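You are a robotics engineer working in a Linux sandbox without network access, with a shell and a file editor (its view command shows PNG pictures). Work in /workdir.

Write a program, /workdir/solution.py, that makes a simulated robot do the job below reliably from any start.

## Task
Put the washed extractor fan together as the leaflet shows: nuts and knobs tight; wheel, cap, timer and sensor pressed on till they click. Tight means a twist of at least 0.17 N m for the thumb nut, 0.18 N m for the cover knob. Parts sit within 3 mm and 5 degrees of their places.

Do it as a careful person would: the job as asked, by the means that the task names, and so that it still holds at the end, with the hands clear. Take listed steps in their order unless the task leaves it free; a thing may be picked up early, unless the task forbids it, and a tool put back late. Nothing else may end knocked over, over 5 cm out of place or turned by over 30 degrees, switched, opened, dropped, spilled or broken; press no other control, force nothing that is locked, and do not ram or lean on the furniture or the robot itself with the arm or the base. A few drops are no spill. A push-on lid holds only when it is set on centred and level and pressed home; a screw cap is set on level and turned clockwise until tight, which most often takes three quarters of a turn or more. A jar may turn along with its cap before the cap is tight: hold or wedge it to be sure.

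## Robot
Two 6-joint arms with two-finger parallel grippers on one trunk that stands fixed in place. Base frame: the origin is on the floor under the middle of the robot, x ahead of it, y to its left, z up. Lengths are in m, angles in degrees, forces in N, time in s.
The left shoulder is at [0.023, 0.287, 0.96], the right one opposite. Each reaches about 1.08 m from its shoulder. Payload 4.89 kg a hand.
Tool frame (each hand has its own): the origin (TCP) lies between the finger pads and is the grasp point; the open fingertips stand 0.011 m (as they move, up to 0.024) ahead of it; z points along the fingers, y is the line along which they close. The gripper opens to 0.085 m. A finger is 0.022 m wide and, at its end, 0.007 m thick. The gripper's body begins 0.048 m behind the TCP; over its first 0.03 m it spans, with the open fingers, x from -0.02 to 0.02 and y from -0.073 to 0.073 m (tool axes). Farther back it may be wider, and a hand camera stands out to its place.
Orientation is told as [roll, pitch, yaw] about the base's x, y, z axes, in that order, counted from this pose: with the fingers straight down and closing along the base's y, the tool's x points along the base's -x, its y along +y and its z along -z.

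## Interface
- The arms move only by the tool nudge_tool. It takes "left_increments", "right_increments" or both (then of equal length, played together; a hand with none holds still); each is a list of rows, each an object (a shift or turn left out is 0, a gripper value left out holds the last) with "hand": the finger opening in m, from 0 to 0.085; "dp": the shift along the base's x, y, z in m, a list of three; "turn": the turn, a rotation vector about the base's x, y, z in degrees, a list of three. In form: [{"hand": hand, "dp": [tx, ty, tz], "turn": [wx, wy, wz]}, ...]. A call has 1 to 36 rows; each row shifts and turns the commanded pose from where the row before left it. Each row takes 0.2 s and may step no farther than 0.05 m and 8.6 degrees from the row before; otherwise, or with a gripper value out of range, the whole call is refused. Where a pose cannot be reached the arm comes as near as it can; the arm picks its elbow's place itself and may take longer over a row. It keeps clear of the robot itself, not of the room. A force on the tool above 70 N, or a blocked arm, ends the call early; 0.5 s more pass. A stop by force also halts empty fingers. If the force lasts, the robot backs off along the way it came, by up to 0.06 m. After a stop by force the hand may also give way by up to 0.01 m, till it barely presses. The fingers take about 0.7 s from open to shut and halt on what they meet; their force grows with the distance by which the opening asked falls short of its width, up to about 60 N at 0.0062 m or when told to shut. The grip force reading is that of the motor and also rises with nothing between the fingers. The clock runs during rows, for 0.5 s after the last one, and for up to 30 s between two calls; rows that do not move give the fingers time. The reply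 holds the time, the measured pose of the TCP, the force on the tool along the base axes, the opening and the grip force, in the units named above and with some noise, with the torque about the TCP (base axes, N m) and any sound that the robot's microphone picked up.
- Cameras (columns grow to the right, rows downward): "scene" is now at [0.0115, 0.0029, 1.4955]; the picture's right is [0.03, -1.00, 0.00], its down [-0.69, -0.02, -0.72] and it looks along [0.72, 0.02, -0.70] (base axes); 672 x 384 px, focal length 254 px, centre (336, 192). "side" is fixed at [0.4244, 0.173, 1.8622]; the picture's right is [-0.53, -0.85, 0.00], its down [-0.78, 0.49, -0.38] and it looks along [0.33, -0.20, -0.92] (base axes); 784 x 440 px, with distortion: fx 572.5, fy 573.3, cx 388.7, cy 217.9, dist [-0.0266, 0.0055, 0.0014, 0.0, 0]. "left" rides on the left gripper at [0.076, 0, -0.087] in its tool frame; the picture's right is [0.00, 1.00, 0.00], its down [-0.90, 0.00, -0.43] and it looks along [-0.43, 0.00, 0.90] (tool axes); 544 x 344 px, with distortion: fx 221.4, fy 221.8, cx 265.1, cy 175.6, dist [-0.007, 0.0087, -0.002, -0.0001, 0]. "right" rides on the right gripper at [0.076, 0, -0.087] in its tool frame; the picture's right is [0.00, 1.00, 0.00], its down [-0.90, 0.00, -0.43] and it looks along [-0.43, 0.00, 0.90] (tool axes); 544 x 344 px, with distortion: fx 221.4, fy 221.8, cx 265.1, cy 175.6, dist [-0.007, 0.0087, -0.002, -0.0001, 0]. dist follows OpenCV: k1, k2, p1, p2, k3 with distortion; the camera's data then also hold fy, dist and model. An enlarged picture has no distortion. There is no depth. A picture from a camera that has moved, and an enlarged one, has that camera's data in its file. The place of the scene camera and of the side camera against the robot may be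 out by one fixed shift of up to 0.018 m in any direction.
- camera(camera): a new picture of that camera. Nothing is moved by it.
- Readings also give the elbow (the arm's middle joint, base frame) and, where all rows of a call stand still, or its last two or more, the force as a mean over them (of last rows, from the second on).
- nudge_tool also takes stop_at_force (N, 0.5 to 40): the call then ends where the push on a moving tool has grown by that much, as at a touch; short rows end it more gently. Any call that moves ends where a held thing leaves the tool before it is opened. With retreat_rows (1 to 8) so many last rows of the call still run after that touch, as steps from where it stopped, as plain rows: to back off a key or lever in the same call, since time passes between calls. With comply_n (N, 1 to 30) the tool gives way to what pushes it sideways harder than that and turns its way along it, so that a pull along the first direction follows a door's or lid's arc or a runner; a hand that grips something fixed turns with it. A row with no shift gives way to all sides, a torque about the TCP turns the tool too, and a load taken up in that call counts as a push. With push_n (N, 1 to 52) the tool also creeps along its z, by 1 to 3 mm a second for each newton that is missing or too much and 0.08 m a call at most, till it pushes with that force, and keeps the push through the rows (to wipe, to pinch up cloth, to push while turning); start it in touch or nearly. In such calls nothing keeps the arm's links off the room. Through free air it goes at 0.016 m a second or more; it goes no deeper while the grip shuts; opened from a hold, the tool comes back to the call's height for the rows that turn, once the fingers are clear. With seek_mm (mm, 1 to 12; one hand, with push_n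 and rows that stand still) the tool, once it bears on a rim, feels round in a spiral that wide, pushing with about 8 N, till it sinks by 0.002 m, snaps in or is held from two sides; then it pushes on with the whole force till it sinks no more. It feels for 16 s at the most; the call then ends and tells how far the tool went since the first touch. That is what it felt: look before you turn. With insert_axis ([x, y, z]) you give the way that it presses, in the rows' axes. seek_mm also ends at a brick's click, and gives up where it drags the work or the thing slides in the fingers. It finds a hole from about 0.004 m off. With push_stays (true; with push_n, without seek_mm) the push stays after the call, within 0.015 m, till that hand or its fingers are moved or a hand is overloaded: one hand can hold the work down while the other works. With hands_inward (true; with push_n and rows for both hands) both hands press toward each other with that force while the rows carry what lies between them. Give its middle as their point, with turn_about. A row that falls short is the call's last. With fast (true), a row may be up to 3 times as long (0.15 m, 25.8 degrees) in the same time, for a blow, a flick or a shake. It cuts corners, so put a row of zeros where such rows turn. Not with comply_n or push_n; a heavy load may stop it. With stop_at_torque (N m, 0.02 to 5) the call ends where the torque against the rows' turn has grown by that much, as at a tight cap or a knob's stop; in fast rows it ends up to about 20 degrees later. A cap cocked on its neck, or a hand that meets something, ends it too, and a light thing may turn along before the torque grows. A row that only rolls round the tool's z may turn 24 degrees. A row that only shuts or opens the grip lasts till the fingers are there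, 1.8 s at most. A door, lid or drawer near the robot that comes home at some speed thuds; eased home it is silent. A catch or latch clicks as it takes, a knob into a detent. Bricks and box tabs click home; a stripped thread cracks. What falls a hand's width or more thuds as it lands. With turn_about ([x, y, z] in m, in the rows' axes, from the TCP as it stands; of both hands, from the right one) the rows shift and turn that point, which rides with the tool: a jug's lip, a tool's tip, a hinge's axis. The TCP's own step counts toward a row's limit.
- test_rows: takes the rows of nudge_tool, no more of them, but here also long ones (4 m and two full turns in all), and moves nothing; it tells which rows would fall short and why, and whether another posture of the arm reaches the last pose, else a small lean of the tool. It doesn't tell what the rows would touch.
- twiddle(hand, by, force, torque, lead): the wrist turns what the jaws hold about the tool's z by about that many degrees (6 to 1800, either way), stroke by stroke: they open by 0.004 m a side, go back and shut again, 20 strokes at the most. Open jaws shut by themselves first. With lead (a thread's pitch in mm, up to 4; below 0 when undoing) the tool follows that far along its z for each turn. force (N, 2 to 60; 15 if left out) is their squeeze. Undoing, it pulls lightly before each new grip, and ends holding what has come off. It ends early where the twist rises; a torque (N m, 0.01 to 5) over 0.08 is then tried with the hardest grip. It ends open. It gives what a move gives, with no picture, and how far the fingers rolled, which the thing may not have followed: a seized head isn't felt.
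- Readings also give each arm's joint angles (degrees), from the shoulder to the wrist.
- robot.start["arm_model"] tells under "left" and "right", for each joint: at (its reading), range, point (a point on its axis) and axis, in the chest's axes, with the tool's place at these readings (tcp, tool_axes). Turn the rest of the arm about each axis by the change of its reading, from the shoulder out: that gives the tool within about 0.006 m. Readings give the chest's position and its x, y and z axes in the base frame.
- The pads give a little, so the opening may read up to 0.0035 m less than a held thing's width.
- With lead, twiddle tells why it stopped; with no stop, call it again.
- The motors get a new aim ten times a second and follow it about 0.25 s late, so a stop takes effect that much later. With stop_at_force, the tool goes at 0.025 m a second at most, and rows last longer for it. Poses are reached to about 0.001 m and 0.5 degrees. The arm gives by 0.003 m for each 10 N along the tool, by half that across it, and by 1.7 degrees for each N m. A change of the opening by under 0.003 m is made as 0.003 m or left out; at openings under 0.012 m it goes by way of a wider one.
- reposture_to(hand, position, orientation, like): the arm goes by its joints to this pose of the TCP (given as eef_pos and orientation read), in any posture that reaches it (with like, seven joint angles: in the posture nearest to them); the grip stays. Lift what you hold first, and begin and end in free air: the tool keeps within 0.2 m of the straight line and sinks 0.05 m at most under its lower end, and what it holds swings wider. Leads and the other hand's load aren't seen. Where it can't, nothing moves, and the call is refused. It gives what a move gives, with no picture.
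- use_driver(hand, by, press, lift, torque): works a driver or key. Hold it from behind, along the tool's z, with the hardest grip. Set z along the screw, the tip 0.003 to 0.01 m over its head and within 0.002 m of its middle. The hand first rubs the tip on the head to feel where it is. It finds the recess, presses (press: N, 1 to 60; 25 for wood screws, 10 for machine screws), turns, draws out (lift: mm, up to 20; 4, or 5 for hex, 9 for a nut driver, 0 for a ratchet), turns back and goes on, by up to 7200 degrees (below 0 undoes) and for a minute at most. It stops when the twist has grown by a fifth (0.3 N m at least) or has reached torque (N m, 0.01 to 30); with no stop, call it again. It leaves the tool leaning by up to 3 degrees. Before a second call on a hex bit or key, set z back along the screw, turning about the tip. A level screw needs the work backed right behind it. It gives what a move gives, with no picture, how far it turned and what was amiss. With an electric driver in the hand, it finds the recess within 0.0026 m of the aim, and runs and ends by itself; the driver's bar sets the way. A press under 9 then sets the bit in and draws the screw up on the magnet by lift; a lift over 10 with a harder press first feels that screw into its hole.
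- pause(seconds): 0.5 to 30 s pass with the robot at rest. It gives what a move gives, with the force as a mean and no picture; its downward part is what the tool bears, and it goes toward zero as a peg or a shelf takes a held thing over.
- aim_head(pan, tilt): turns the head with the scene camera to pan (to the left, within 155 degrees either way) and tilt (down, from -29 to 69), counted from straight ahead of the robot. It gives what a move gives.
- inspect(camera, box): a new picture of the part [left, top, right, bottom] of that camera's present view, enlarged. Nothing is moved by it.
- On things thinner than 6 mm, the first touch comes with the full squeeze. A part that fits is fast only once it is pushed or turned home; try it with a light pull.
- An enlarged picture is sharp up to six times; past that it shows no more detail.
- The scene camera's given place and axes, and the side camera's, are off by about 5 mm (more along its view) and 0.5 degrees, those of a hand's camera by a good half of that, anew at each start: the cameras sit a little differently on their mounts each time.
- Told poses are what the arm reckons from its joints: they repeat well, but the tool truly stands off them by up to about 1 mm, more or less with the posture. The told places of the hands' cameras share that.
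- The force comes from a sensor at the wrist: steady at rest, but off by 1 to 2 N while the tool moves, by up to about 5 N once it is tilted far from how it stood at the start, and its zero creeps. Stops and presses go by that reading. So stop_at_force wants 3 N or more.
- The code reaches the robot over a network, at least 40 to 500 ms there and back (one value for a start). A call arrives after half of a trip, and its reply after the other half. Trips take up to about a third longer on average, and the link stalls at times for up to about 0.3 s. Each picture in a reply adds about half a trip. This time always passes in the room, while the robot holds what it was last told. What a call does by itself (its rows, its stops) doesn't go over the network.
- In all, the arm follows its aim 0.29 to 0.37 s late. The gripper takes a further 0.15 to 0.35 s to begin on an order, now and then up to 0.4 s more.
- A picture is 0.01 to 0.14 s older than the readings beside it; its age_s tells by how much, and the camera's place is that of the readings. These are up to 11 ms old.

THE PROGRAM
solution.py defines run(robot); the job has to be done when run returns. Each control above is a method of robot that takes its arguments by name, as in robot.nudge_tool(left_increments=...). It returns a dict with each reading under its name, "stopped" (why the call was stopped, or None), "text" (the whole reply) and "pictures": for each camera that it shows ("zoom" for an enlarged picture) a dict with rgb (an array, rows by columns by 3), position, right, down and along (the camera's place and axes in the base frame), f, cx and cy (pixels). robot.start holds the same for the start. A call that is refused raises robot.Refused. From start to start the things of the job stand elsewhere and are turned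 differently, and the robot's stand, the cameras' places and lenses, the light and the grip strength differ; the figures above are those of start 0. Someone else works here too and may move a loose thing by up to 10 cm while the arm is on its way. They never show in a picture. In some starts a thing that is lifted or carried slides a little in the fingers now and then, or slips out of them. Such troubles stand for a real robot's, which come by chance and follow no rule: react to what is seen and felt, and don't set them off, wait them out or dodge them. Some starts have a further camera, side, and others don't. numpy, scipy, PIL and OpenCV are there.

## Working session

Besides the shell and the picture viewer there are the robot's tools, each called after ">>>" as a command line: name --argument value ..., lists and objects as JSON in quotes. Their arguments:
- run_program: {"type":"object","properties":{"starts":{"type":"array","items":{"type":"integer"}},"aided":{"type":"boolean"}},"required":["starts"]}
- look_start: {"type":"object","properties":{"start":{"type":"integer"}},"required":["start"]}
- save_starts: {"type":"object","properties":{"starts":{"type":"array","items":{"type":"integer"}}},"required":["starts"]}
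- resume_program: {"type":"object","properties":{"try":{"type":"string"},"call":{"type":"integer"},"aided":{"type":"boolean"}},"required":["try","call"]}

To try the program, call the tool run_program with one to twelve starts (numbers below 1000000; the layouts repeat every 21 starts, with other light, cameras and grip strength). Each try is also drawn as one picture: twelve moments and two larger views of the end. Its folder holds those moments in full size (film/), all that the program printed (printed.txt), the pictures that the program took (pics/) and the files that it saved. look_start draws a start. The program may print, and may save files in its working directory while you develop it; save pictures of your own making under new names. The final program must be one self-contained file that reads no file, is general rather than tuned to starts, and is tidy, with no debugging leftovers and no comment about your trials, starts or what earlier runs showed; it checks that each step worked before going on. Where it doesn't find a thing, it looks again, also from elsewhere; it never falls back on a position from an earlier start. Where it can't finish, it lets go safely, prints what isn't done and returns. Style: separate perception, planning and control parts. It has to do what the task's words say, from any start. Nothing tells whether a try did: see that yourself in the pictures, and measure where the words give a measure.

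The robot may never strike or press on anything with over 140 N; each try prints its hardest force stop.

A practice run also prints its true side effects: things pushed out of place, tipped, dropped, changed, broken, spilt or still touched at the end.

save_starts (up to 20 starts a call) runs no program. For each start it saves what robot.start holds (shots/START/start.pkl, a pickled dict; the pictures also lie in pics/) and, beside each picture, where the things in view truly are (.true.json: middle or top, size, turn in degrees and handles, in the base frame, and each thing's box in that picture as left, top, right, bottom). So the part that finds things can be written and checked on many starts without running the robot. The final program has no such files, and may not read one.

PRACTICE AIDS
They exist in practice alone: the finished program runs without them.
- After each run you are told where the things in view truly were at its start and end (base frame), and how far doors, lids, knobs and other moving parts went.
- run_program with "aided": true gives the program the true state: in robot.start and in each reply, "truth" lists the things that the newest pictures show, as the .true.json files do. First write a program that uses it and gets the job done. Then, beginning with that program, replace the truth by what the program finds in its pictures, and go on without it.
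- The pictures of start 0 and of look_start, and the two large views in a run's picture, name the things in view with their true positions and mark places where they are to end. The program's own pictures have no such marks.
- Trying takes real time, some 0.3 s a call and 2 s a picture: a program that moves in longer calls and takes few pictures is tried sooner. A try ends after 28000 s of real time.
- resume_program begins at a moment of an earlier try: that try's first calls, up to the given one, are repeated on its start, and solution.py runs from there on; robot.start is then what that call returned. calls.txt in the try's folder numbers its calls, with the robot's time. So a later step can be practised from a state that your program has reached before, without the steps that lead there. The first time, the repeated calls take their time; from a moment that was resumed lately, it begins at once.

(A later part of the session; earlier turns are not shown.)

```bash
cd /workdir/dev; cat src/52_relief.py src/55_plans.py
```

```text
# ======================================================================================
# Planning: room for the hand
# ======================================================================================

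LEAST_ROOM, AMPLE_ROOM = 2.5 * MM, 4.5 * MM
BODY_RADIUS, WRIST_RADIUS = 0.045, 0.07
BODY_AXIS = np.array([[0, 0, -z] for z in (0.11, 0.145, 0.18, 0.215)])


def surface_points(hulls, spacing):
    points = []
    for hull in hulls:
        for a, b, c in hull[ConvexHull(hull).simplices]:
            steps = np.linspace(0, 1, int(2 * max(np.linalg.norm([a - b, b - c, c - a], axis=1)) / spacing) + 2)
            u, v = (grid.reshape(-1, 1) for grid in np.meshgrid(steps, steps))
            points.append(a + u * (b - a) + (1 - u) * v * (c - a))
    points = np.vstack(points)
    return np.vstack(hulls + [points[np.unique(np.round(points / spacing), axis=0, return_index=True)[1]]])


@lru_cache(None)
def hand_points(gap_mm):
    """Points on the fingers, and on the bulkier parts up to the camera, with the further room each wants."""
    hulls = gripper_shape(gap_mm).hulls
    camera = [extruded(rectangle(36, 36) + (84, 0), -116, -78) * MM,
              extruded(rectangle(60, 36) + (45, 0), -130, -100) * MM]
    fingers, bulk = surface_points(hulls[1:5], 0.006), surface_points(hulls[:1] + hulls[5:] + camera, 0.01)
    return np.vstack([fingers, bulk]), np.r_[np.zeros(len(fingers)), np.full(len(bulk), 1.5 * MM)]


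@lru_cache(None)
def outer_points(shape):
    return surface_points(shape.hulls, max(shape.radius / 6, 0.008))


def carried(tools, points):
    """Points of the tool's frame for each of a stack of its poses."""
    return points @ tools[:, :3, :3].transpose(0, 2, 1) + tools[:, None, :3, 3]


@lru_cache(256)
def height_patches(shape, pose_bytes):
    """For each solid of a shape the first cell and the heights of the patch that it stands over."""
    where = np.frombuffer(pose_bytes).reshape(4, 4)
    into, patches = inverse(where), []
    for (outer, inner), hull in zip(shape.solids, shape.hulls):
        cells = Relief.cells(apply(where, hull))
        first, last = cells.min(0), cells.max(0) + 1
        spots = np.mgrid[first[0]:last[0], first[1]:last[1]].reshape(2, -1).T * MM + Relief.CORNER
        starts, rays = apply(into, np.c_[spots, np.zeros(len(spots))]), into[None, :3, 2]
        bottom, top = ray_span(outer, starts, rays)
        hit = bottom < top
        if inner is not None:
            hole_bottom, hole_top = ray_span(inner, starts, rays)
            hit &= (hole_bottom > bottom) | (hole_top < top)
        patches.append((first, np.where(hit, top, 0).reshape(last - first).astype(np.float32)))
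    return patches


class Relief:
    """The height of whatever stands on each square millimetre of the table."""

    CORNER, SIZE = np.array([0.3, -0.9]), np.array([1100, 1800])

    def __init__(self, floor, things):
        self.heights = np.full(self.SIZE, floor, np.float32)
        self._widened = {}
        for thing in things:
            for (row, column), patch in height_patches(thing.kind.shape, thing.pose.tobytes()):
                part = self.heights[row:row + patch.shape[0], column:column + patch.shape[1]]
                np.maximum(part, patch, out=part)

    @classmethod
    def cells(cls, points):
        return np.clip(((points[..., :2] - cls.CORNER) / MM + 0.5).astype(int), 0, cls.SIZE - 1)

    def under(self, points, radius):
        """The greatest height within a radius of each point."""
        stride = 1 if radius < 0.01 else 4
        if radius not in self._widened:
            coarse = cv2.dilate(self.heights, np.ones((stride, stride)), anchor=(0, 0))[::stride, ::stride]
            self._widened[radius] = grown(coarse, round(radius / MM / stride))
        cells = self.cells(points) // stride
        return self._widened[radius][cells[..., 0], cells[..., 1]]

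    def room(self, points):
        """How far each point is clear of things, up to 6 mm; room above them counts double."""
        return np.max([np.minimum(radius, 2 * (points[..., 2] - self.under(points, radius)))
                       for radius in (0.001, 0.003, 0.004, 0.006)], 0)

    def arm_above(self, tools, posture):
        """How far the hand's body and the wrist are above things, for each pose."""
        balls = ((carried(tools, BODY_AXIS), BODY_RADIUS), (posture.wrist, WRIST_RADIUS))
        return np.min([(at[..., 2] - radius - self.under(at, radius)).min(1) for at, radius in balls], 0)

    def hand_room(self, tools, posture, gap):
        points, extra = hand_points(round(gap / MM))
        return np.minimum((self.room(carried(tools, points)) - extra).min(1), self.arm_above(tools, posture))


# ======================================================================================
# Planning: grasps, transfers and flights
# ======================================================================================

STEP, TURN_STEP = 0.04, 8.0
FINGER_PLAY = 5 * MM
PITCHES = (0, 10, -10, 20, -20, 30, -30, 45, -45, 60, -60)
SEAT_TILT, TABLE_TILT = 21, 61
HEADROOM, ASTRAY = 0.015, 0.1
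DETOUR_COST, WORST_COST = 3.0, 25.0
MOST_HOVER = 13 * MM

Grasps = namedtuple("Grasps", "widths costs tools")
Transfer = namedtuple("Transfer", "cost arm width grasp goal seats")
Transfer.__doc__ = "grasp is the tool's pose in the thing's frame; seats tells whether the goal is the thing's seat."


def grasps(kind, where, offsets=(0,)):
    """The ways to take a thing as it lies, with the fingers closing about level, in its own frame.
    offsets tell by how many mm the middle of the pads may lie beside the thing's."""
    floor, half, found = apply(where, kind.shape.corners)[:, 2].min(), FINGER_WIDTH / 2, []
    slopes = np.abs([where[2, :3] @ hold.across for hold in kind.grips])
    for hold, slope in zip(kind.grips, slopes):
        if slope > np.clip(slopes.min() + 0.01, 0.15, 0.6):
            continue
        across, at = where[:3, :3] @ hold.across, apply(where, hold.at)
        between_pads = inverse(where) @ pose(at, swing(across * (1, 1, 0), across))
        lowest = max(floor + LEAST_ROOM + slope * open_gap(hold.width) / 2 - at[2],
                     hold.lowest - hold.at[2] if is_upright(where) else -0.01)
        for side, pitch, offset in product((90, -90), PITCHES, offsets):
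            rotation = tool_rotation(heading(across) + side, pitch)
            pad = UP * (lowest + half * (abs(rotation[2, 0]) + abs(rotation[2, 2])))
            pad += np.cross(rotation[:, 1], UP) * offset * MM
            tool = pose(pad - (tip_reach(hold.width) - half) * rotation[:, 2], rotation)
            found.append((hold.width, hold.cost + 5 * slope + 0.4 * abs(offset), between_pads @ tool))
    if not found:
        raise Setback(f"the {kind.name} lies too awkwardly")
    return Grasps(*map(np.array, zip(*found)))


def hover(tools, gap, floor):
    """How far poses of the tool have to be raised for its fingers to stay off a floor."""
    lowest = (tools[..., 2, :3] @ gripper_shape(round(gap / MM)).corners.T).min(-1) + tools[..., 2, 3]
    return floor + 1.5 * MM - lowest


def open_gap(width):
    return width + 2 * FINGER_PLAY


class Planner:
    """Plans among the things as they stand now; subject is the one that is to be moved."""

    def __init__(self, world, arms, subject=None):
        self.world, self.arms, self.subject = world, arms, subject

    @cached_property
    def relief(self):
        return Relief(self.world.floor, self.world.standing())

    @cached_property
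    def others(self):
        return Relief(self.world.floor, [thing for thing in self.world.standing() if thing is not self.subject])

    @cached_property
    def loose(self):
        return Relief(self.world.floor, [t for t in self.world.standing() if t.kind.grips and not t.fixed])

    @staticmethod
    def pose_costs(relief, arm, tools, gap, most_tilt):
        """How awkward each of a stack of tool poses is; infinite where it cannot be taken."""
        posture, tilt = arm.linkage.posture(tools), np.degrees(np.arccos(np.clip(-tools[:, 2, 2], -1, 1)))
        able = np.flatnonzero((posture.slack > 0.003) & (np.abs(posture.roll) < ROLL_LIMIT) & (tilt < most_tilt))
        room = np.zeros(len(tools))
        if len(able):
            _, first, alike = np.unique(tools[able].round(4) + 0.0, axis=0, return_index=True, return_inverse=True)
            distinct = tools[able[first]]
            room[able] = relief.hand_room(distinct, arm.linkage.posture(distinct), gap)[alike.ravel()]
        cost = (3 * (tilt / most_tilt) ** 1.5 + np.clip(AMPLE_ROOM - room, 0, None) / MM
                + np.clip(1 - posture.slack / 0.04, 0, None) ** 2 + 0.4 * (posture.roll / 180) ** 2)
        return np.where(room >= LEAST_ROOM - 1e-6, cost, np.inf)

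    def grasp_costs(self, relief, places, holds, most_tilt, most_hover=0.0):
        """The costs by arm, place of the thing and grasp. A thing may be let go a little above
        the table where the fingers would be in the way."""
        costs = np.full((len(self.arms), len(places), len(holds.widths)), np.inf)
        for (index, arm), width in product(enumerate(self.arms), np.unique(holds.widths)):
            tools = (places[:, None] @ holds.tools[holds.widths == width]).reshape(-1, 4, 4)
            lift = np.clip(hover(tools, open_gap(width), self.world.floor), 0, most_hover)
            tools[:, 2, 3] += lift
            found = self.pose_costs(relief, arm, tools, open_gap(width), most_tilt) + np.sqrt(lift / MM)
            costs[index][:, holds.widths == width] = found.reshape(len(places), -1)
        return costs + holds.costs / 2

    def _cheapest(self, costs, holds, goals, seats):
        if not np.isfinite(costs).any():
            return Transfer(np.inf, None, None, None, None, seats)
        arm, goal, hold = np.unravel_index(np.argmin(costs), costs.shape)
        return Transfer(costs[arm, goal, hold], self.arms[arm], holds.widths[hold], holds.tools[hold], goals[goal], seats)

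    def free_spots(self, near, count=16):
        """Roomy spots on the table, some way apart, the nearer ones first."""
        grid = np.mgrid[0.5:1.0:0.01, -0.5:0.5:0.01].reshape(2, -1).T
        spots = np.c_[grid, np.full(len(grid), self.world.floor)]
        radius = self.subject.kind.shape.radius
        spots = spots[self.world.on_table(spots, radius + 0.02)]
        roomy = np.array([self.others.under(spots, radius + more) < self.world.floor + MM for more in (0.02, 0.04, 0.06)])
        merit = 0.1 * roomy.sum(0) + 0.2 * self.world.on_table(spots, 0.08) - np.linalg.norm((spots - near)[:, :2], axis=1)
        merit[~roomy[0]] = -np.inf
        chosen = []
        while len(chosen) < count and np.isfinite(merit).any():
            chosen.append(spots[np.argmax(merit)])
            merit[np.linalg.norm(spots - chosen[-1], axis=1) < 0.07] = -np.inf
        return chosen

    def _stop_overs(self, holds, picks, down, seat_poses):
        """Transfers to free spots where the thing rests this way down and from where it can go on:
        to its seat if it is upright there, else to rest a quarter turn nearer to upright."""
        kind = self.subject.kind
        usable = np.isfinite(picks).any((0, 1))
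        holds, picks = Grasps(*(part[usable] for part in holds)), picks[..., usable]
        onward = grasps(kind, kind.resting(down, 0, np.zeros(3)))
        seating = self.grasp_costs(self.others, seat_poses, onward, SEAT_TILT)
        for spot in self.free_spots((self.subject.middle + seat_poses[0, :3, 3]) / 2):
            stops, nexts = (np.array([kind.resting(rest, yaw, spot) for yaw in range(0, 360, 15)])
                            for rest in (down, kind.stances[int(down[2] > 0.5)]))
            there = picks + self.grasp_costs(self.others, stops, holds, TABLE_TILT, MOST_HOVER)
            if np.isfinite(there).any():
                last = seating if down[2] < -0.5 else self.grasp_costs(self.others, nexts, onward, TABLE_TILT, MOST_HOVER)
                on = self.grasp_costs(self.others, stops, onward, TABLE_TILT) + last.min(1, keepdims=True)
                way = np.linalg.norm(spot - self.subject.middle) + np.linalg.norm(spot - seat_poses[0, :3, 3])
                way += 0.5 * (not self.world.on_table(spot[None], 0.08)[0])
                yield self._cheapest(there + on.min((0, 2))[:, None] + DETOUR_COST + way, holds, stops, False)

    def transfer(self, seat_poses):
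        """The next move of the thing: into its seat, or to the table on its way there."""
        thing = self.subject
        holds = grasps(thing.kind, thing.pose, (0, 5, -5))
        picks = self.grasp_costs(self.relief, thing.pose[None], holds, TABLE_TILT)
        if not np.isfinite(picks).any():
            raise Setback(f"there is no room for the fingers round the {thing.kind.name}")
        costs = picks + self.grasp_costs(self.others, seat_poses, holds, SEAT_TILT)
        best = self._cheapest(costs, holds, seat_poses, True)
        for down in thing.kind.stances:
            if best.cost > (DETOUR_COST if down[2] < -0.5 else WORST_COST):
                best = min([best, *self._stop_overs(holds, picks, down, seat_poses)], key=lambda plan: plan.cost)
        if not np.isfinite(best.cost):
            raise Setback(f"no way was found to take the {thing.kind.name} to its place")
        return best

    def way_down(self, arm):
        """Where on the table an arm can best put down what it holds."""
        thing, options = self.subject, []
        downs = [-thing.pose[2, :3], *thing.kind.stances[:2]]
        for spot, down in product(self.free_spots(arm.tool[:3, 3]), downs):
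            stops = np.array([thing.kind.resting(down, yaw, spot) for yaw in range(0, 360, 15)])
            tools = stops @ inverse(thing.held)
            tools[:, 2, 3] += np.maximum(hover(tools, open_gap(arm.gap), self.world.floor), 0)
            costs = self.pose_costs(self.others, arm, tools, open_gap(arm.gap), TABLE_TILT)
            options.append((costs.min() + np.linalg.norm(spot - arm.tool[:3, 3]), stops[np.argmin(costs)]))
        cost, stop = min(options, key=lambda option: option[0], default=(np.inf, None))
        if not np.isfinite(cost):
            raise Setback(f"there is no room to put the {thing.kind.name} down")
        return stop

    def lookout(self, spot, height):
        """A place so high over a spot, or higher where the hand needs that to stay above things."""
        return np.r_[spot[:2], max(spot[2] + height, self.relief.under(spot, 0.05) + 0.04)]

    def upright_tool(self, position, gap, yaws, arms=None):
        """The best arm and pose for working straight down at a place, at one of these yaws."""
        options = []
        for arm in arms or self.arms:
            tools = arm.linkage.leaned([pose(position, tool_rotation(yaw)) for yaw in yaws], 0.004)
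            costs = self.pose_costs(self.others, arm, tools, gap, SEAT_TILT)
            options.append((costs.min(), arm, tools[np.argmin(costs)]))
        cost, arm, tool = min(options, key=lambda option: option[0])
        if not np.isfinite(cost):
            raise Setback("there is no room for the hand")
        return arm, tool

    def sweep(self, position, gap):
        """The best arm for turning something at a place, and the yaws from and to which it is free to."""
        options = []
        for arm in self.arms:
            yaws = arm.linkage.posture(pose(position, TOOL_DOWN)).bearing - np.arange(-160, 161, 5)
            costs = self.pose_costs(self.others, arm, np.array([pose(position, tool_rotation(y)) for y in yaws]), gap, SEAT_TILT)
            ends = np.flatnonzero(np.diff(np.r_[0, np.isfinite(costs), 0])).reshape(-1, 2)
            options += [(costs[a:b].min() + 20 / (b - a), arm, yaws[a], yaws[b - 1]) for a, b in ends if b - a > 12]
        if not options:
            raise Setback("there is no room to turn the hand")
        return min(options, key=lambda option: option[0])[1:]

    def flight(self, arm, end, gaps):
        """Poses from where an arm is to another pose: up, across above everything, and down;
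        with the number of the first one that is up."""
        linkage, start = arm.linkage, arm.tool
        loads = [apply(t.held, outer_points(t.kind.shape)) for t in self.world.things if t.held is not None]
        points = np.vstack([hand_points(round(gap / MM))[0] for gap in gaps] + loads)
        slack = np.clip(linkage.posture(np.array([start, end])).slack.min(), 0.003, 0.008)
        across = linkage.between(start, end, STEP, TURN_STEP)
        apart = np.abs(np.subtract.outer(*[np.arange(len(across))] * 2))
        for _ in range(3):
            tools = linkage.leaned(across, slack)
            at = carried(tools, points)
            tops = np.maximum(self.relief.under(at, 0.02), self.loose.under(at, ASTRAY))
            above = np.minimum((at[..., 2] - tops).min(1), self.relief.arm_above(tools, linkage.posture(tools)))
            wanted = across[:, 2, 3] + np.maximum(HEADROOM - above, 0)
            across[:, 2, 3] = (wanted - 0.02 * np.maximum(apart - 1, 0)).max(1)
        up, down = (linkage.between(a, b, 0.02, TURN_STEP) for a, b in ((start, across[0]), (across[-1], end)))
        corners = [start, *linkage.leaned(np.vstack([up[1:], across, across[-1:], down[:-1]]), slack), end]
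        legs = [linkage.between(a, b, 1.2 * STEP, 8.4)[1:] for a, b in zip(corners, corners[1:])]
        return np.vstack([[start], *legs]), sum(map(len, legs[:len(up) - 1]))
```

```bash
cd /workdir/dev; cat src/22_models.py src/30_edges.py src/35_finding.py; cat dv.py sh.py
```

```text
# ======================================================================================
# Models of the fan's parts (mm, from the middle of each one's underside) and of the gripper
# ======================================================================================

PLATE_SIZE, PLATE_HEIGHT, COVER_HEIGHT = np.array([176, 236]), 24, 99.5
MOTOR_SEAT, SENSOR_SEAT, TIMER_SEAT, FILTER_SEAT = (0, 16), (52, 78), (50, -60), (-38, -52)
STUDS = ((42, 16), (-42, 16))
POSTS = ((0, 92), (0, -92))


def plate_shape():
    """The base plate on its battens, from the middle of its top face."""
    shape = Shape(3).prism(rectangle(*PLATE_SIZE), -4.5, 0, trim=2)
    for side in (90, -90):
        shape.prism(rectangle(209.5, 29.5) + (0, side), -PLATE_HEIGHT, -4.5, trim=1)
    for at in STUDS:
        shape.turned([(6.1, 0), (6.1, 30.5), (3, 30.5), (3, 46), (2, 47)], at, rims=[0, 1, 4])
    for at in POSTS:
        shape.turned([(7.8, 0), (6.6, 97), (3, 97), (3, 112), (2, 113)], at, rims=[0, 1, 4])
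    shape.turned([(27.9, 0), (27.9, 6)], MOTOR_SEAT, bore=24.7, rims=[1])
    shape.turned([(12.3, 0), (12.3, 12.3)], SENSOR_SEAT)
    shape.prism(rectangle(33, 43) + TIMER_SEAT, 0, 13, trim=1)
    return shape.prism(rectangle(67.4, 21.4) + FILTER_SEAT, 0, 15, trim=1)


def motor_shape():
    shape = Shape().turned([(24, 0), (24, 30)]).circle(24, 9).circle(24, 20.5)
    shape.prism(rectangle(22, 106), 30, 32.5, foot=False).circle(3.7, 32.5, (0, 42)).circle(3.7, 32.5, (0, -42))
    return shape.turned([(8, 32.5), (8, 49), (3, 49), (3, 87), (2, 88)], rims=[0, 1, 4])


def nut_shape():
    shape = Shape(1).turned([(7, 0), (7, 3.5)], rims=[0])
    return shape.prism(ring_points(12.45, 12), 3.5, 13).circle(3.4, 13).circle(3.4, 0)


def wheel_shape():
    shape = Shape(2).turned([(46, 0), (46, 3)], rims=[0]).turned([(46, 20), (46, 22.5)], bore=40.9, rims=[1])
    shape.solid(ring_points(44, 24), 3, 20, cavity=ring_points(35, 24))
    return shape.turned([(11, 3), (11, 32)], bore=3.1, rims=[1])


def cap_shape():
    return Shape(1).turned([(9, 0), (9, 7.5), (8, 11.2), (5, 12)], rims=[0, 2])


def sensor_shape():
    shape = Shape(1).turned([(7.7, 0), (9, 1), (9, 31.3), (6.7, 34)], rims=[0, 3])
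    for stripe in (21.6, 24.6, 27.6):
        shape.circle(9, stripe - 0.37).circle(9, stripe + 0.37)
    return shape


def timer_shape():
    return Shape(1).block((36, 26, 34), 0, 2).turned([(6.1, 34), (6.1, 36)])


def filter_shape():
    shape = Shape().block((14, 60, 50), 0, 1.5)
    for x in (7, -7):
        shape.polygon([(x, 25, 5.5), (x, 25, 45.5), (x, -25, 45.5), (x, -25, 5.5)])
    return shape


def cover_shape():
    shape = Shape(3).prism(rectangle(224, 164), 0, COVER_HEIGHT, trim=2).block((66, 13, 21), 95.5, 2)
    return shape.circle(3.45, COVER_HEIGHT, (92, 0)).circle(3.45, COVER_HEIGHT, (-92, 0))


def knob_shape():
    shape = Shape(1).turned([(9, 0), (9, 6)], rims=[0]).prism(ring_points(15, 12), 6, 17)
    return shape.prism(ring_points(12, 12), 17, 20, foot=False)


def leaflet_shape():
    """A card that leans back on a strut; it faces along -x."""
    face = [(-96, 210, 2), (-96, -210, 2), (70, -210, 265), (70, 210, 265)]
    return Shape(6).polygon(face, trim=5).convex(face + [(96, 210, 0), (96, -210, 0)])


FINGER_WIDTH = 22 * MM
WIDEST_GAP = 85 * MM
CAMERA_MOUNT = pose([0.076, 0, -0.087], rot_z(90) @ rot_x(-25.46))


def tip_reach(gap):
    """How far the fingertips stand ahead of the tool's origin."""
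    return float(np.interp(gap, [0.025, 0.05, 0.07, WIDEST_GAP], [0.024, 0.021, 0.0165, 0.011]))


@lru_cache(None)
def gripper_shape(gap_mm):
    """Fingers, linkages and palm in the tool's frame."""
    half, tip = gap_mm / 2, tip_reach(gap_mm * MM) / MM
    knuckle = 64 + 9 * gap_mm / 85
    slabs = [(11, [(half, tip), (half + 7, tip), (half + 7, tip - 38), (half, tip - 38)]),
             (11, [(half + 7, tip - 4), (half + 13, tip - 7), (half + 13, tip - 42), (half + 7, tip - 42)]),
             (13.5, [(half + 7, tip - 28), (half + 29, tip - 41), (half + 31, tip - 50), (half, tip - 45)]),
             (13.5, [(half + 18, tip - 46), (half + 31, tip - 46), (knuckle, -58), (knuckle, -78), (40, -78)]),
             (19.5, [(half, tip - 40), (half + 14, tip - 38), (half + 16, tip - 48), (24, -60), (4, -56)])]
    shape = Shape().solid(rectangle(39, 84), -80, -48)
    for width, outline in slabs:
        for side in (1, -1):
            shape.convex([(x, side * y, z) for y, z in outline for x in (width, -width)])
    return shape


# ======================================================================================
# Perception: pictures, and fitting shapes to the edges in them
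# ======================================================================================

PIXEL_MIDDLE = 0.5
FAINT_EDGE = 0.05


class Picture:
    """One picture of a hand camera, without distortion, with the hand's state when it was taken."""

    def __init__(self, data, told_position, gap, eye):
        self.f, self.centre = float(data["f"]), np.array([data["cx"], data["cy"]], float)
        self.rgb = np.asarray(data["rgb"])
        self.size = np.array(self.rgb.shape[1::-1])
        if "dist" in data:
            lens = np.array([[self.f, 0, self.centre[0]], [0, data["fy"], self.centre[1]], [0, 0, 1]])
            plain = lens.copy()
            plain[1, 1] = self.f
            source, _ = cv2.initUndistortRectifyMap(lens, np.asarray(data["dist"], float), None, plain,
                                                    self.rgb.shape[1::-1], cv2.CV_32FC2)
            self.rgb = sample(self.rgb, source)
        axes = Rotation.from_matrix(np.array([data["right"], data["down"], data["along"]]).T).as_matrix()
        self.told = pose(told_position, axes @ CAMERA_MOUNT[:3, :3].T)
        self.gripper = gripper_shape(round(gap / MM))
        self.eye = eye
        self._blurred = {}

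    @property
    def tool(self):
        return shifted(self.told, self.eye.bias)

    @property
    def camera(self):
        return self.tool @ self.eye.mount

    def features(self, blur):
        """Log brightness and two colour channels, in which shadows show little."""
        blur = round(blur * 2) / 2
        if blur not in self._blurred:
            log = np.log(cv2.GaussianBlur(self.rgb.astype(np.float32), (0, 0), blur) + 14)
            mix = np.array([[0.33, 0.34, 0.33], [1.2, -1.2, 0], [-0.5, -0.5, 1.0]], np.float32)
            self._blurred[blur] = cv2.transform(log, mix)
        return self._blurred[blur]

    def project(self, points):
        """Pixels of points that are given in the camera's frame."""
        return points[..., :2] / np.maximum(points[..., 2:], 1e-3) * self.f + self.centre - PIXEL_MIDDLE

    def rays(self, pixels):
        flat = (np.asarray(pixels, float) + PIXEL_MIDDLE - self.centre) / self.f
        return np.concatenate([flat, np.ones_like(flat[..., :1])], -1)

    def flattened(self, layers, centre, half, cell):
        """Layers of this picture as they fall on a level square of so many cells each way from a point."""
        cells = np.array([[cell, 0, centre[0] - half * cell], [0, cell, centre[1] - half * cell],
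                          [0, 0, centre[2]], [0, 0, 1]])
        lens = np.c_[np.eye(3, 2) * self.f, np.r_[self.centre - PIXEL_MIDDLE, 1]]
        return cv2.warpPerspective(layers, lens @ inverse(self.camera)[:3] @ cells, (2 * half + 1,) * 2,
                                   flags=cv2.INTER_LINEAR | cv2.WARP_INVERSE_MAP)

    def contains(self, pixels, border=3):
        return ((pixels >= border) & (pixels <= self.size - 1 - border)).all(-1)


def sample(image, pixels):
    flat = pixels.reshape(len(pixels), -1, 2).astype(np.float32)
    values = cv2.remap(image, flat, None, cv2.INTER_LINEAR, borderMode=cv2.BORDER_REPLICATE)
    return values.reshape(*pixels.shape[:-1], -1)


def visible_wires(picture, shape, in_camera, screens=()):
    """The wire points in view, with their pixels and the directions across them.

    screens are (shape, pose in the camera, margin) of the other things that may hide them.
    """
    eye = inverse(in_camera)[:3, 3]
    points, tangents = shape.wires(eye)
    seen = apply(in_camera, points)
    pixels = picture.project(seen)
    along = picture.project(apply(in_camera, points + tangents * MM)) - pixels
    keep = picture.contains(pixels) & (seen[:, 2] > 0.02)
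    keep &= np.linalg.norm(along, axis=1) > 0.15 * MM * picture.f / np.maximum(seen[:, 2], 0.02)
    keep[keep] = ~shape.hides(points[keep], eye)
    for screen, screen_pose, margin in screens:
        into = inverse(screen_pose)
        keep[keep] = ~screen.hides(apply(into, seen[keep]), into[:3, 3], margin)
    along = unit(along[keep])
    return points[keep], pixels[keep], np.c_[-along[:, 1], along[:, 0]], keep


def find_edges(picture, pixels, across, reach):
    """For each pixel the offset of the likeliest edge across it, and how clear that edge is (0 to 1)."""
    step = max(0.5, reach / 10)
    blur = max(1.0, step)
    count = int(math.ceil((reach + 1.5) / step)) + 1
    offsets = np.arange(-count, count + 1) * step
    along = np.c_[across[:, 1], -across[:, 0]]
    grid = (pixels[:, None, None] + across[:, None, None] * offsets[:, None, None]
            + along[:, None, None] * (np.array([-2.0, 0.0, 2.0]) * blur)[:, None])
    profile = sample(picture.features(blur), grid).mean(2)
    slope = np.linalg.norm(profile[:, 2:] - profile[:, :-2], axis=2) * (blur + 0.5) / step
    before, middle, after = slope[:, :-2], slope[:, 1:-1], slope[:, 2:]
    clear = middle ** 2 / (middle ** 2 + FAINT_EDGE ** 2)
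    offsets = offsets[2:-2]
    merit = np.where((middle > before) & (middle >= after), clear * middle ** 0.3, 0)
    best = np.argmax(merit * np.exp(-1.5 * (offsets / reach) ** 2), 1)
    rows = np.arange(len(pixels))
    low, peak, high = before[rows, best], middle[rows, best], after[rows, best]
    fine = np.clip(0.5 * (low - high) / np.minimum(low - 2 * peak + high, -1e-9), -0.5, 0.5)
    return offsets[best] + fine * step, np.where(merit[rows, best] > 0, clear[rows, best], 0)


Sight = namedtuple("Sight", "picture shape place screens")
Fit = namedtuple("Fit", "values support share evidence")


def fit_edges(sights, spread, reaches=(4, 2.5, 1.5, 1, 0.7, 0.5), start=None):
    """Find the values for which the shapes' wires lie on the pictures' edges.

    Each sight's place(values) gives its shape's pose in its camera. spread tells how far from
    zero each value is expected, reaches how far (mm) edges are sought in each round. The
    support is the part of the wires in view that found an edge, the share the part in view;
    the evidence counts the wires that found an edge against those that found none.
    """
    spread = np.asarray(spread, float)
    values = np.zeros(len(spread)) if start is None else np.array(start, float)
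    for reach in reaches:
        slopes, misses, clears, scales, total = [], [], [], [], 0
        for sight in sights:
            in_camera = sight.place(values)
            points, pixels, across, keep = visible_wires(sight.picture, sight.shape, in_camera, sight.screens)
            total += len(keep)
            if len(points) < 5:
                continue
            per_mm = sight.picture.f * MM / np.median(apply(in_camera, points)[:, 2])
            offsets, clear = find_edges(sight.picture, pixels, across, max(1.5, reach * per_mm))
            moved = [sight.picture.project(apply(sight.place(values + nudge), points)) - pixels
                     for nudge in np.eye(len(values)) * 0.01]
            slopes.append((np.array(moved) * across).sum(2).T / 0.01 / per_mm)
            misses.append(offsets / per_mm)
            clears.append(clear)
            scales.append(np.full(len(points), max(0.35 * reach, 0.5 / per_mm)))
        if not slopes:
            return Fit(values, 0.0, 0.0, 0.0)
        slope, miss, clear, scale = (np.concatenate(part) for part in (slopes, misses, clears, scales))
        change = np.zeros(len(values))
        for _ in range(6):
            weight = clear / (1 + ((miss - slope @ change) / scale) ** 2) ** 2 / (4 * scale) ** 2
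            normal = (slope.T * weight) @ slope + np.diag(spread ** -2)
            change = np.linalg.solve(normal, (slope.T * weight) @ miss - values / spread ** 2)
        values = values + change
    support = float(np.mean(clear * np.exp(-0.125 * ((miss - slope @ change) / scale) ** 2)))
    return Fit(values, support, len(miss) / total, (support - 0.4) * len(miss))


# ======================================================================================
# Perception: finding things by their paint and outline
# ======================================================================================

# log(red / green) and log(blue / green), counted from the table's green
PAINTS = {"table": (0, 0), "grey": (0.13, 0.19), "brown": (0.26, 0.02), "amber": (0.33, -0.62),
          "red": (0.8, 0.1), "blue": (-0.3, 0.5), "green": (-0.45, -0.16)}
DARK = -0.2

Guess = namedtuple("Guess", "score pose shown")


def outline_mask(size, polygons):
    mask = np.zeros((size[1], size[0]), np.uint8)
    for polygon in polygons:
        corners = cv2.convexHull(np.clip(polygon * 8, -1e6, 1e6).round().astype(np.int32))
        cv2.fillConvexPoly(mask, corners, 1, cv2.LINE_8, 3)
    return mask


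def grown(mask, by):
    return cv2.dilate(mask, cv2.getStructuringElement(cv2.MORPH_ELLIPSE, (2 * by + 1, 2 * by + 1)))


def large_patches(mask):
    """A mask without its rim, and without the patches that are small beside its largest."""
    _, labels, stats, _ = cv2.connectedComponentsWithStats(cv2.erode(mask.astype(np.uint8), np.ones((7, 7))))
    areas = np.r_[0, stats[1:, cv2.CC_STAT_AREA]]
    return (areas > 0.1 * areas.max())[labels]


def log_colours(picture):
    log = np.log(cv2.GaussianBlur(picture.rgb.astype(np.float32), (0, 0), 0.8) + 8)
    return np.dstack([log[..., 0] - log[..., 1], log[..., 2] - log[..., 1], log.mean(2)])


def table_colour(picture):
    """The log colour of the table in a picture, or None where too little of it shows."""
    colours = log_colours(picture).reshape(-1, 3)
    green = colours[np.abs(colours[:, 0] + colours[:, 1] + 0.42) < 0.17]
    return np.median(green, 0) if len(green) > 0.08 * len(colours) else None


class PaintMap:
    """The paint of each pixel of a picture, and which pixels known things account for."""

    def __init__(self, picture):
        self.picture = picture
        colours = log_colours(picture) - picture.eye.table
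        nearest = np.argmin([np.hypot(colours[..., 0] - r, colours[..., 1] - b) for r, b in PAINTS.values()], 0)
        self.paints = {name: nearest == index for index, name in enumerate(PAINTS)}
        self.paints["dark"] = self.paints["grey"] & (colours[..., 2] < DARK)
        self.paints["grey"] &= ~self.paints["dark"]
        self.table_top = np.argwhere(large_patches(self.paints["table"]))[:, ::-1]
        beyond = grown(outline_mask(picture.size, [self.table_top] if len(self.table_top) else []), 3) == 0
        self.covered = beyond & self.painted(("grey", "brown"))
        self.cover(picture.gripper.hulls, picture.tool, ("grey", "dark", "brown"))

    def painted(self, paints):
        return np.any([self.paints[name] for name in paints], 0)

    def cover(self, hulls, where, paints, margin=0.004):
        picture = self.picture
        in_camera = inverse(picture.camera) @ where
        hulls = [apply(in_camera, hull) for hull in hulls]
        mask = outline_mask(picture.size, [picture.project(hull) for hull in hulls if hull[:, 2].max() > 0.02])
        distance = max(np.linalg.norm(in_camera[:3, 3]), 0.1)
        self.covered |= grown(mask, 1 + int(margin * picture.f / distance)).astype(bool) & self.painted(paints)

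    def layers(self, kind):
        """Per pixel: has the kind's paint, tells against an outline there, and can be judged
        inside an outline and outside it."""
        painted = self.painted(kind.paints)
        against = np.where(painted, 1, 0.5 * ~self.paints["table"]) * ~self.covered
        return np.dstack([painted & ~self.covered, against, ~self.covered, ~(painted & self.covered)]).astype(np.float32)


def patch_middles(paint_maps, kind, centre, span, levels, most):
    """The likeliest middles of a kind's paint and size that is not accounted for, within span of a
    point. Each lies on the one of these levels on which the pictures agree best."""
    cell = max(kind.shape.radius / 6, 0.002)
    half, size = int(span / cell) + 1, int(kind.shape.radius / cell) | 1
    owns = [paint_map.layers(kind)[..., 0] for paint_map in paint_maps]
    views = [(paint_map.picture, np.dstack([own, np.ones_like(own)])) for paint_map, own in zip(paint_maps, owns)]
    merits = []
    for level in levels:
        own, count = cv2.split(sum(picture.flattened(layers, (*centre[:2], level), half, cell) for picture, layers in views))
        own = own / np.maximum(count, min(len(views), 2))
        merits.append(cv2.GaussianBlur(own, (0, 0), size / 3) - 0.7 * cv2.GaussianBlur(own, (0, 0), size))
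    merit, level = np.max(merits, 0), np.asarray(levels)[np.argmax(merits, 0)]
    rows, columns = np.nonzero((merit == cv2.dilate(merit, np.ones((size, size)))) & (merit > 0.12))
    order = np.argsort(-merit[rows, columns])[:most]
    return np.c_[centre[:2] + (np.c_[columns, rows] - half) * cell, level[rows, columns]][order]


class Search:
    """Slides the outlines of one kind of thing over a picture, flattened onto a level plane."""

    BAND = 4

    def __init__(self, paint_map, kind, floor):
        self.paint_map, self.picture, self.kind, self.floor = paint_map, paint_map.picture, kind, floor
        self.eye = self.picture.camera[:3, 3]
        self.level = floor + min(kind.shape.middle[2] - kind.shape.corners[:, 2].min(), 0.03)
        self.cell = max(kind.shape.radius / 30, 0.7 * MM)
        self.layers = paint_map.layers(kind)

    def cast(self, points):
        """Where points show on the plane."""
        drop = np.maximum(self.eye[2] - points[:, 2:], 0.25 * (self.eye[2] - self.level))
        return self.eye[:2] + (points[:, :2] - self.eye[:2]) * (self.eye[2] - self.level) / drop

    def slide(self, where, span):
        """The best shift of a pose, by up to span, and how well its outline then matches."""
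        middle = apply(where, self.kind.shape.middle)
        polygons = [(self.cast(apply(where, hull)) - middle[:2]) / self.cell for hull in self.kind.shape.hulls]
        corners = np.vstack(polygons)
        centre = np.round((corners.min(0) + corners.max(0)) / 2)
        half, play = int(np.abs(corners - centre).max()) + self.BAND + 2, int(span / self.cell)
        inside = outline_mask((2 * half + 1,) * 2, [polygon - centre + half for polygon in polygons])
        band = grown(inside, self.BAND + 1) - grown(inside, 1)
        spot = np.r_[middle[:2] + centre * self.cell, self.level]
        own, against, seen, beside = cv2.split(self.picture.flattened(self.layers, spot, half + play, self.cell))

        def share(layer, mask):
            return cv2.matchTemplate(layer, (mask / mask.sum()).astype(np.float32), cv2.TM_CCORR)

        shown = share(seen, inside)
        filled = share(own, inside) / np.maximum(shown, self.kind.shows)
        scores = filled * (1 - (share(against, band) + 0.02) / (share(beside, band) + 0.02))
        _, score, _, at = cv2.minMaxLoc(scores)
        return Guess(score, shifted(where, np.r_[(np.array(at) - play) * self.cell, 0]), shown[play, play])

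    def poses_at(self, spot):
        """The poses that match best near a spot, one for each way that the thing may lie."""
        kind, guesses = self.kind, []
        for down in kind.lies:
            tries = [self.slide(kind.resting(down, yaw, np.r_[spot[:2], self.floor]), 0.6 * kind.shape.radius)
                     for yaw in kind.yaws(down, 15)]
            scores = np.array([guess.score for guess in tries])
            peaks = (scores >= np.roll(scores, 1)) & (scores >= np.roll(scores, -1)) & (scores > 0.75 * scores.max())
            guesses += [self.slide(guess.pose, 0.2 * kind.shape.radius) for guess, peak in zip(tries, peaks) if peak]
        return sorted(guesses, key=lambda guess: -guess.score)

    def find(self, centre, span):
        """For each likely patch within span of a point its poses, the best one first."""
        spots = patch_middles([self.paint_map], self.kind, centre, span, [self.level], 4)
        return list(filter(None, map(self.poses_at, spots)))
import pickle,glob,sys,time,os,json
sys.path.insert(0,'/workdir/dev')
from mont import mont
_src=''.join(open(f).read() for f in sorted(glob.glob('/workdir/dev/src/*.py')) if '99_' not in f)
open('/tmp/all.py','w').write(_src)
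exec(compile(_src,'/tmp/all.py','exec'))
np.set_printoptions(precision=3,suppress=True,linewidth=200)
def big(pic,scale): return cv2.resize(pic.rgb[:,:,::-1],None,fx=scale,fy=scale,interpolation=cv2.INTER_CUBIC)
def draw(im,pic,shape,T,screens=(),col=(0,255,255)):
    scale=im.shape[1]/pic.size[0]
    _,px,_,_=visible_wires(pic,shape,T,screens)
    for p in (px+0.5)*scale-0.5: cv2.circle(im,(int(p[0]*16),int(p[1]*16)),12,col,-1,cv2.LINE_AA,4)
    return im
def drawhulls(im,pic,shape,T,col=(0,255,255)):
    scale=im.shape[1]/pic.size[0]
    for h in shape.hulls:
        px=np.clip((pic.project(apply(T,h))+.5)*scale-.5,-9e3,9e3)
        cv2.polylines(im,[cv2.convexHull(px.astype(np.int32))],True,col,1,cv2.LINE_AA)
    return im
NAMES={'fan motor':'motor','thumb nut':'nut','shaft cap':'cap','filter cassette':'filter','humidity sensor':'sensor','blower wheel':'wheel','timer module':'timer','cover knob':'knob','fan cover':'cover','leaflet':'leaflet'}
def truepose(t):
    n=NAMES[t['name']]; c=np.array(t['centre']); h=t['size'][2]/2
    if n=='timer' and t['tilt']>80: return pose(c,rot_z(t['yaw']+180)@rot_x(-90))@pose([0,0,-.017])
    if n=='sensor' and t['tilt']>80: return pose(c,rot_z(t['yaw'])@rot_y(90))@pose([0,0,-.017])
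    return pose([c[0],c[1],0.74 if abs(c[2]-h-0.74)<0.0012 else c[2]-h],rot_z(t['yaw']+(90 if n=='leaflet' else 0)))
def survey_log(k): return pickle.load(open(f'/workdir/runs/014_start{k}/log.pkl','rb'))
def alltruth(L):
    return list({(t['name'],tuple(t['centre'])):t for e in L for t in e['truth']}.values())
KINDS={'motor':MOTOR,'nut':NUT,'cap':CAP,'filter':FILTER,'sensor':SENSOR,'wheel':WHEEL,'timer':TIMER,'knob':KNOB,'cover':COVER,'leaflet':LEAFLET}
class FakeEye:
    def __init__(s): s.mount=CAMERA_MOUNT; s.table=None; s.bias=np.zeros(3)
def mkpic(e,eye,gap=0.085):
    p=Picture(e['pic'],e['pos'],e.get('gap',gap),eye)
    if 'dist' in e['pic']:
        c=table_colour(p)
        if c is not None: eye.table=c
    return p
PCOL={'table':(0,90,0),'grey':(200,200,200),'dark':(60,60,60),'brown':(60,100,150),'amber':(0,200,255),'red':(0,0,255),'blue':(255,0,0),'green':(0,255,0)}
def paintim(M):
    im=np.zeros(M.covered.shape+(3,),np.uint8)
    for n,c in PCOL.items(): im[M.paints[n]]=c
    im[M.covered]=(120,0,120); return im
def load(run): return pickle.load(open(glob.glob(f'/workdir/runs/{run}*/log.pkl' if 'start' not in run else f'/workdir/runs/{run}/log.pkl')[0],'rb'))
def state(e,table=None):
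    W=World(); W.floor=e['floor']
    for t,(n,p,lost,fixed,fallen,held) in zip(W.things,e['things']): t.pose,t.lost,t.fixed,t.fallen,t.held=(None if p is None else p.copy()),lost,fixed,fallen,held
    eye=FakeEye(); eye.mount,eye.bias,eye.table=e['mount'],e['bias'].copy(),table
    W.table_corners=np.array([[.6,-.7],[.6,.7],[1.3,.7],[1.3,-.7]])
    return W,mkpic(e,eye)
class FArm:
    def __init__(s,h,tool=None):
        st=pickle.load(open(f'/workdir/shots/0/start.pkl','rb')); s.side=h; s.linkage=Linkage(st['arm_model'][h],pose(st['chest position'])); s.tool=tool
def overlay(e,scale=1,W=None):
    W0,p=state(e); W=W or W0; im=big(p,scale)
    for t in W.things:
        if not t.lost:
            T=t.pose if t.held is None else p.tool@t.held
            draw(im,p,t.kind.shape,inverse(p.camera)@T,W.screens(p,t,T))
    return im
import sys,re,glob
# python sh.py run pattern  -> filtered trace
pat=sys.argv[2] if len(sys.argv)>2 else r'Trying|Giving|DONE|Error|Traceback|not clear|pressed|twist|inserted|sought|real'
for f in sorted(glob.glob(f'/workdir/runs/{sys.argv[1]}*/trace.txt')):
    print('==',f.split('/')[-2]); prev=None; out=[]
    for l in open(f):
        if re.search(pat,l):
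            l=re.sub(r'\s+',' ',l.strip())[:int(sys.argv[3]) if len(sys.argv)>3 else 150]
            if l!=prev: out.append(l)
            prev=l
    print((' | ' if len(sys.argv)<3 else '\n').join(out))
```

```bash
cd /workdir/dev; cat src/01_trace.py src/02_debug.py src/99_debug.py build.py sub.py; python sh.py 021_start4 'refused|plan|held|left the' 200 | head -30; grep -n -B12 -m1 'refused' /workdir/runs/021_start4/trace.txt | cut -c1-260
```

```text
TRACE = 2
LOG = []
_print = print
def print(*a): LOG.append(' '.join(map(str, a))); _print(*a)
def trace(level, *items):
    if level <= TRACE:
        LOG.append(' '.join(map(str, ('  ' * level + f'[{len(SHOTS) - 1}]', *(f'{i:.2f}' if isinstance(i, (float, np.floating)) else np.array2string(i, precision=4 if np.abs(i).max() < 1.5 and i.size == 3 else 2, suppress_small=True, max_line_width=200) if isinstance(i, np.ndarray) else i for i in items)))))
import pickle, time
STEPS = 99
SHOTS = []
class Recorder:
    def __init__(self, robot): self._r = robot
    def __getattr__(self, name):
        f = getattr(self._r, name)
        if name not in ('camera', 'inspect'): return f
        def g(**k):
            r = f(**k); TRUTH[0] = r.get('truth'); return r
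        return g
TRUTH = [None]


_run, _Picture = run, Picture.__init__
def _init(self, data, told, gap, eye):
    _Picture(self, data, told, gap, eye)
    w = WORLD[0]
    SHOTS.append(dict(pic=data, pos=told, gap=gap, hand=eye.arm.side, mount=eye.mount, bias=eye.bias.copy(), floor=w.floor, truth=TRUTH[0],
        things=[(t.kind.name, None if t.pose is None else t.pose.copy(), t.lost, t.fixed, t.fallen, t.held) for t in w.things]))
Picture.__init__ = _init
WORLD, _World = [None], World.__init__
def _winit(self):
    _World(self); WORLD[0] = self
World.__init__ = _winit
def run(robot):
    t0 = time.time()
    try:
        _run(Recorder(robot))
    except Exception:
        import traceback; print(traceback.format_exc()[-400:])
    finally:
        pickle.dump(SHOTS, open('log.pkl', 'wb')); open('trace.txt', 'w').write('\n'.join(LOG) + '\n'); print('real', round(time.time() - t0), 'cpu', round(time.process_time()))
import glob,sys,re
src=''.join(open(f).read() for f in sorted(glob.glob('/workdir/dev/src/*.py')))
for a in sys.argv[1:]:
    k,v=a.split('='); src,n=re.subn(rf'(?m)^{k} = .*$',f'{k} = {v}',src,count=1); assert n,k
compile(src,'s','exec'); open('/workdir/solution.py','w').write(src); print(len(src.split('\n')),'lines')
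def sub(f,*pairs):
    f='/workdir/dev/'+(f if '/' in f or not f[0].isdigit() else __import__('glob').glob('src/'+f+'*',root_dir='/workdir/dev')[0])
    s=open(f).read()
    for a,b in pairs:
        assert s.count(a)>=1,(f,a)
        s=s.replace(a,b)
    open(f,'w').write(s)
== 021_start4
[23] plan motor right cost 0.73 grasp [ 0. 0. 0. 29.14] to [0.8151 0.0657 0.764 ] [ 0. 0. 0. -14.87] True
[25] plan motor right cost 0.73 grasp [ 0. 0. 0. 27.78] to [0.8151 0.0657 0.764 ] [ 0. 0. 0. -14.87] True
[27] held motor [ 0.01 -0.03 0.01 0.01 -0.29 0.1 ] support 0.70 share 0.43 | free [ 0.04 -0.03 -0.09 0.01 -0.39 0.11] 0.71
[28] plan thumb nut right cost 1.73 grasp [ 2.52 -9.68 0. 14.62] to [0.8571 0.0658 0.7965] [ 5.02 -8.65 0. 30.13] True
[30] plan thumb nut right cost 1.73 grasp [-0.98 -9.95 0. -5.62] to [0.8571 0.0658 0.7965] [ 5.02 -8.65 0. 30.13] True
[32] held thumb nut [-0.17 -0.01 0.01 0.01 0.14 -0.02] support 0.74 share 0.42 | free [-2.14 0.01 2.56 0.02 -1.26 -0.03] 0.91
[32] right 215.20 2 {'push_n': 10, 'seek_mm': 4, 'insert_axis': [0, 0, -1]} [0.8554 0.0642 0.8312] [ 0. -9.2 30. ] F [0.9 1.5 1.8] T -0.01 gap 24.10 the right tool went since the first touch: [0.0019,
[35] plan thumb nut right cost 0.50 grasp [ 0. 0. 0. -14.12] to [0.7731 0.0656 0.7965] [ 0. 0. 0. 30.13] True
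[37] plan thumb nut right cost 0.50 grasp [ 0. 0. 0. -13.65] to [0.7731 0.0656 0.7965] [ 0. 0. 0. 30.13] True
[39] held thumb nut [ 0.04 0. 0.03 0.01 0.49 -0.01] support 0.77 share 0.42 | free [-1.23 -0.04 1.2 -0.01 2.47 -0. ] 0.89
[43] plan wheel right cost 1.15 grasp [0. 0. 0. 0.02] to [0.8159 0.0656 0.813 ] [ 0. 0. 0. 31.3] True
[45] plan wheel right cost 1.14 grasp [0. 0. 0. 0.03] to [0.8159 0.0656 0.813 ] [ 0. 0. 0. 31.3] True
[47] held wheel [-0.53 -0.05 0.08 -0.01 -0.84 -0. ] support 0.58 share 0.55 | free [-0.77 -0.06 1.54 -0.02 0.01 -0. ] 0.74
[48] plan cap left cost 0.50 grasp [ 0. 0. 0. -30.] to [0.8159 0.0656 0.845 ] [ 0. 0. 0. -13.7] True
[50] plan cap left cost 0.01 grasp [ 0. 0. 0. -60.] to [0.8159 0.0656 0.845 ] [ 0. 0. 0. -13.7] True
[52] held cap [ 0.31 0.08 0.02 -0. -0.26 -0. ] support 0.90 share 0.55 | free [-0.55 0.09 1.11 -0.01 -1.36 -0. ] 0.96
[53] plan sensor right cost 10.04 grasp [ 10.91 -27.94 0. 21.33] to [ 0.92 -0.133 0.749] [ -0. -30. 0. -0.] False
[55] plan sensor right cost 10.04 grasp [ 11.83 -27.57 0. 23.22] to [ 0.92 -0.133 0.749] [ -0. -30. 0. -0.] False
[57] held sensor [-0.02 0.03 -0.01 0.01 0.03 -0.03] support 0.97 share 0.46 | free [-0.72 -0.06 1.27 0.02 -0.31 0.02] 0.96
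[57] plan sensor right cost 7.93 grasp [ 45. -0. 0. -90.] to [ 0.72 -0.15 0.74] [ 11.65 -43.47 0. 15. ] False
[59] plan sensor right cost 7.92 grasp [ 45. 0.27 0. -89.66] to [ 0.72 -0.15 0.74] [ 11.65 -43.47 0. 15. ] False
Trying again: a move was refused: row 6 steps farther than a row can; nothing moved
Giving up: a move was refused: row 6 steps farther than a row can; nothing moved. Not fitted: sensor, timer, filter, cover, knob, knob.
Trying again: a move was refused: row 6 steps farther than a row can; nothing moved
The hands are not clear: a move was refused: row 6 steps farther than a row can; nothing moved
165-[55] plan sensor right cost 10.04 grasp [ 11.83 -27.57   0.    23.22] to [ 0.92  -0.133  0.749] [ -0. -30.   0.  -0.] False
166-  [56] measure sensor support 0.94 share 0.53 moved [0.33 0.03] turn -0.15
167-    [56] right 780.10 8 {'stop_at_force': 5} [ 1.0068 -0.0666  0.7673] [ -0.1 -29.8  23.4] F [0.1 3.5 1.1] T -0.23 gap 44.30
168-  [57] held sensor [-0.02  0.03 -0.01  0.01  0.03 -0.03] support 0.97 share 0.46 | free [-0.72 -0.06  1.27  0.02 -0.31  0.02] 0.96
169-    [57] right 789.70 8 {'stop_at_force': 3.5} [ 0.9139 -0.1509  0.7673] [ -0.1 -30.2   0.1] F [-0.1  3.8  2.7] T -0.29 gap 33.80 stopped in row 8: 
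170-[57] plan sensor right cost 7.93 grasp [ 45.  -0.   0. -90.] to [ 0.72 -0.15  0.74] [ 11.65 -43.47   0.    15.  ] False
171-    [58] confirm sensor score 0.87 shown 1.00 support 0.69 share 0.65 moved [-2.74 -1.23]
172-    [58] confirm filter score 0.80 shown 1.00 support 0.62 share 0.74 moved [-0.67  0.43]
173-  [59] measure sensor support 0.92 share 0.65 moved [0.25 0.46] turn 0.74
174-[59] plan sensor right cost 7.92 grasp [ 45.     0.27   0.   -89.66] to [ 0.72 -0.15  0.74] [ 11.65 -43.47   0.    15.  ] False
175-  [60] measure sensor support 0.93 share 0.59 moved [ 0.54 -0.02] turn -0.05
176-    [60] right 808.50 8 {'stop_at_force': 5} [ 0.9176 -0.1669  0.7669] [  0.1  44.9 -89.5] F [ 1.7  1.2 -0.4] T 0.15 gap 27.70
177:Trying again: a move was refused: row 6 steps farther than a row can; nothing moved
```

```bash
cd /workdir/dev; python sh.py 021_start1 'twist|seated knob|DONE knob|screw knob' 170 | head -24;  python sh.py 021_start5 'twist|seated knob|DONE knob|screw knob' 170 | head -24
```

```text
== 021_start1
[34] twist 0.44
[43] twist 0.36
[105] seated knob [-0.06 -0.23 -2.42 0.91 0.3 0.12] height 3.58 support 0.65 share 0.64
[105] screw knob height 3.58 yaw 135.26 to -170.63
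[106] seated knob [-0.04 -0.31 -5.22 0.75 0.38 1.01] height -2.22 support 0.67 share 0.63
[106] screw knob height -2.22 yaw 136.27 to -170.63
[107] seated knob [-0.03 -0.25 -2.51 0.69 0.33 3.18] height -2.51 support 0.63 share 0.64
[107] screw knob height -2.51 yaw 129.45 to -170.63
[107] twist 0.46
[108] seated knob [ 0.21 -0.13 -2.43 0.53 -0.09 0.34] height -2.43 support 0.60 share 0.64
[108] DONE knob -2.43 1396.70
[109] seated knob [-0.18 -0.28 -2.39 0.79 0.24 0.74] height -2.39 support 0.65 share 0.64
[109] screw knob height -2.39 yaw 140.54 to -170.63
[110] seated knob [-0.09 -0.22 -2.5 0.73 0.29 0.21] height -2.50 support 0.62 share 0.64
[110] screw knob height -2.50 yaw 140.75 to -170.63
[110] twist 0.60
[111] seated knob [-0.06 -0.2 -2.7 0.66 0.27 -1.39] height -2.70 support 0.63 share 0.64
[111] DONE knob -2.70 1436.40
[112] seated knob [-0.13 -0.33 -5.26 0.74 0.25 -0.35] height -2.25 support 0.66 share 0.64
[112] screw knob height -2.25 yaw 139.01 to -170.63
[113] seated knob [-0.05 -0.22 -2.57 0.67 0.37 0.07] height -2.57 support 0.64 share 0.64
[113] screw knob height -2.57 yaw 139.08 to -170.63
[113] twist 0.68
== 021_start5
[34] twist 0.36
[41] twist 0.33
[160] seated knob [ 0.31 -0.11 -0.52 -0.1 0.26 0.35] height 5.48 support 0.91 share 0.64
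[160] screw knob height 5.48 yaw 135.28 to -177.47
[161] seated knob [ 0.22 -0.15 -3.45 -0.1 0.19 -3.39] height -0.45 support 0.90 share 0.64
[161] screw knob height -0.45 yaw 131.89 to -177.47
[161] twist 0.46
[162] seated knob [ 0.3 -0.19 -6.33 -0.06 0.19 -0.66] height -0.33 support 0.91 share 0.63
[162] DONE knob -0.33 2067.40
[167] seated knob [-0.06 0.3 5.64 -0.11 -0.08 0.22] height 5.64 support 0.89 share 0.65
[167] screw knob height 5.64 yaw 165.15 to -149.37
[168] seated knob [ 0.07 0.3 -3.27 -0.29 -0.11 -5.63] height -0.27 support 0.89 share 0.64
[168] screw knob height -0.27 yaw 159.52 to -149.37
[168] twist 0.58
[169] seated knob [ 0.18 -0.24 -3.26 0.02 0.09 -3.92] height -0.26 support 0.91 share 0.64
[169] DONE knob -0.26 2236.20
```

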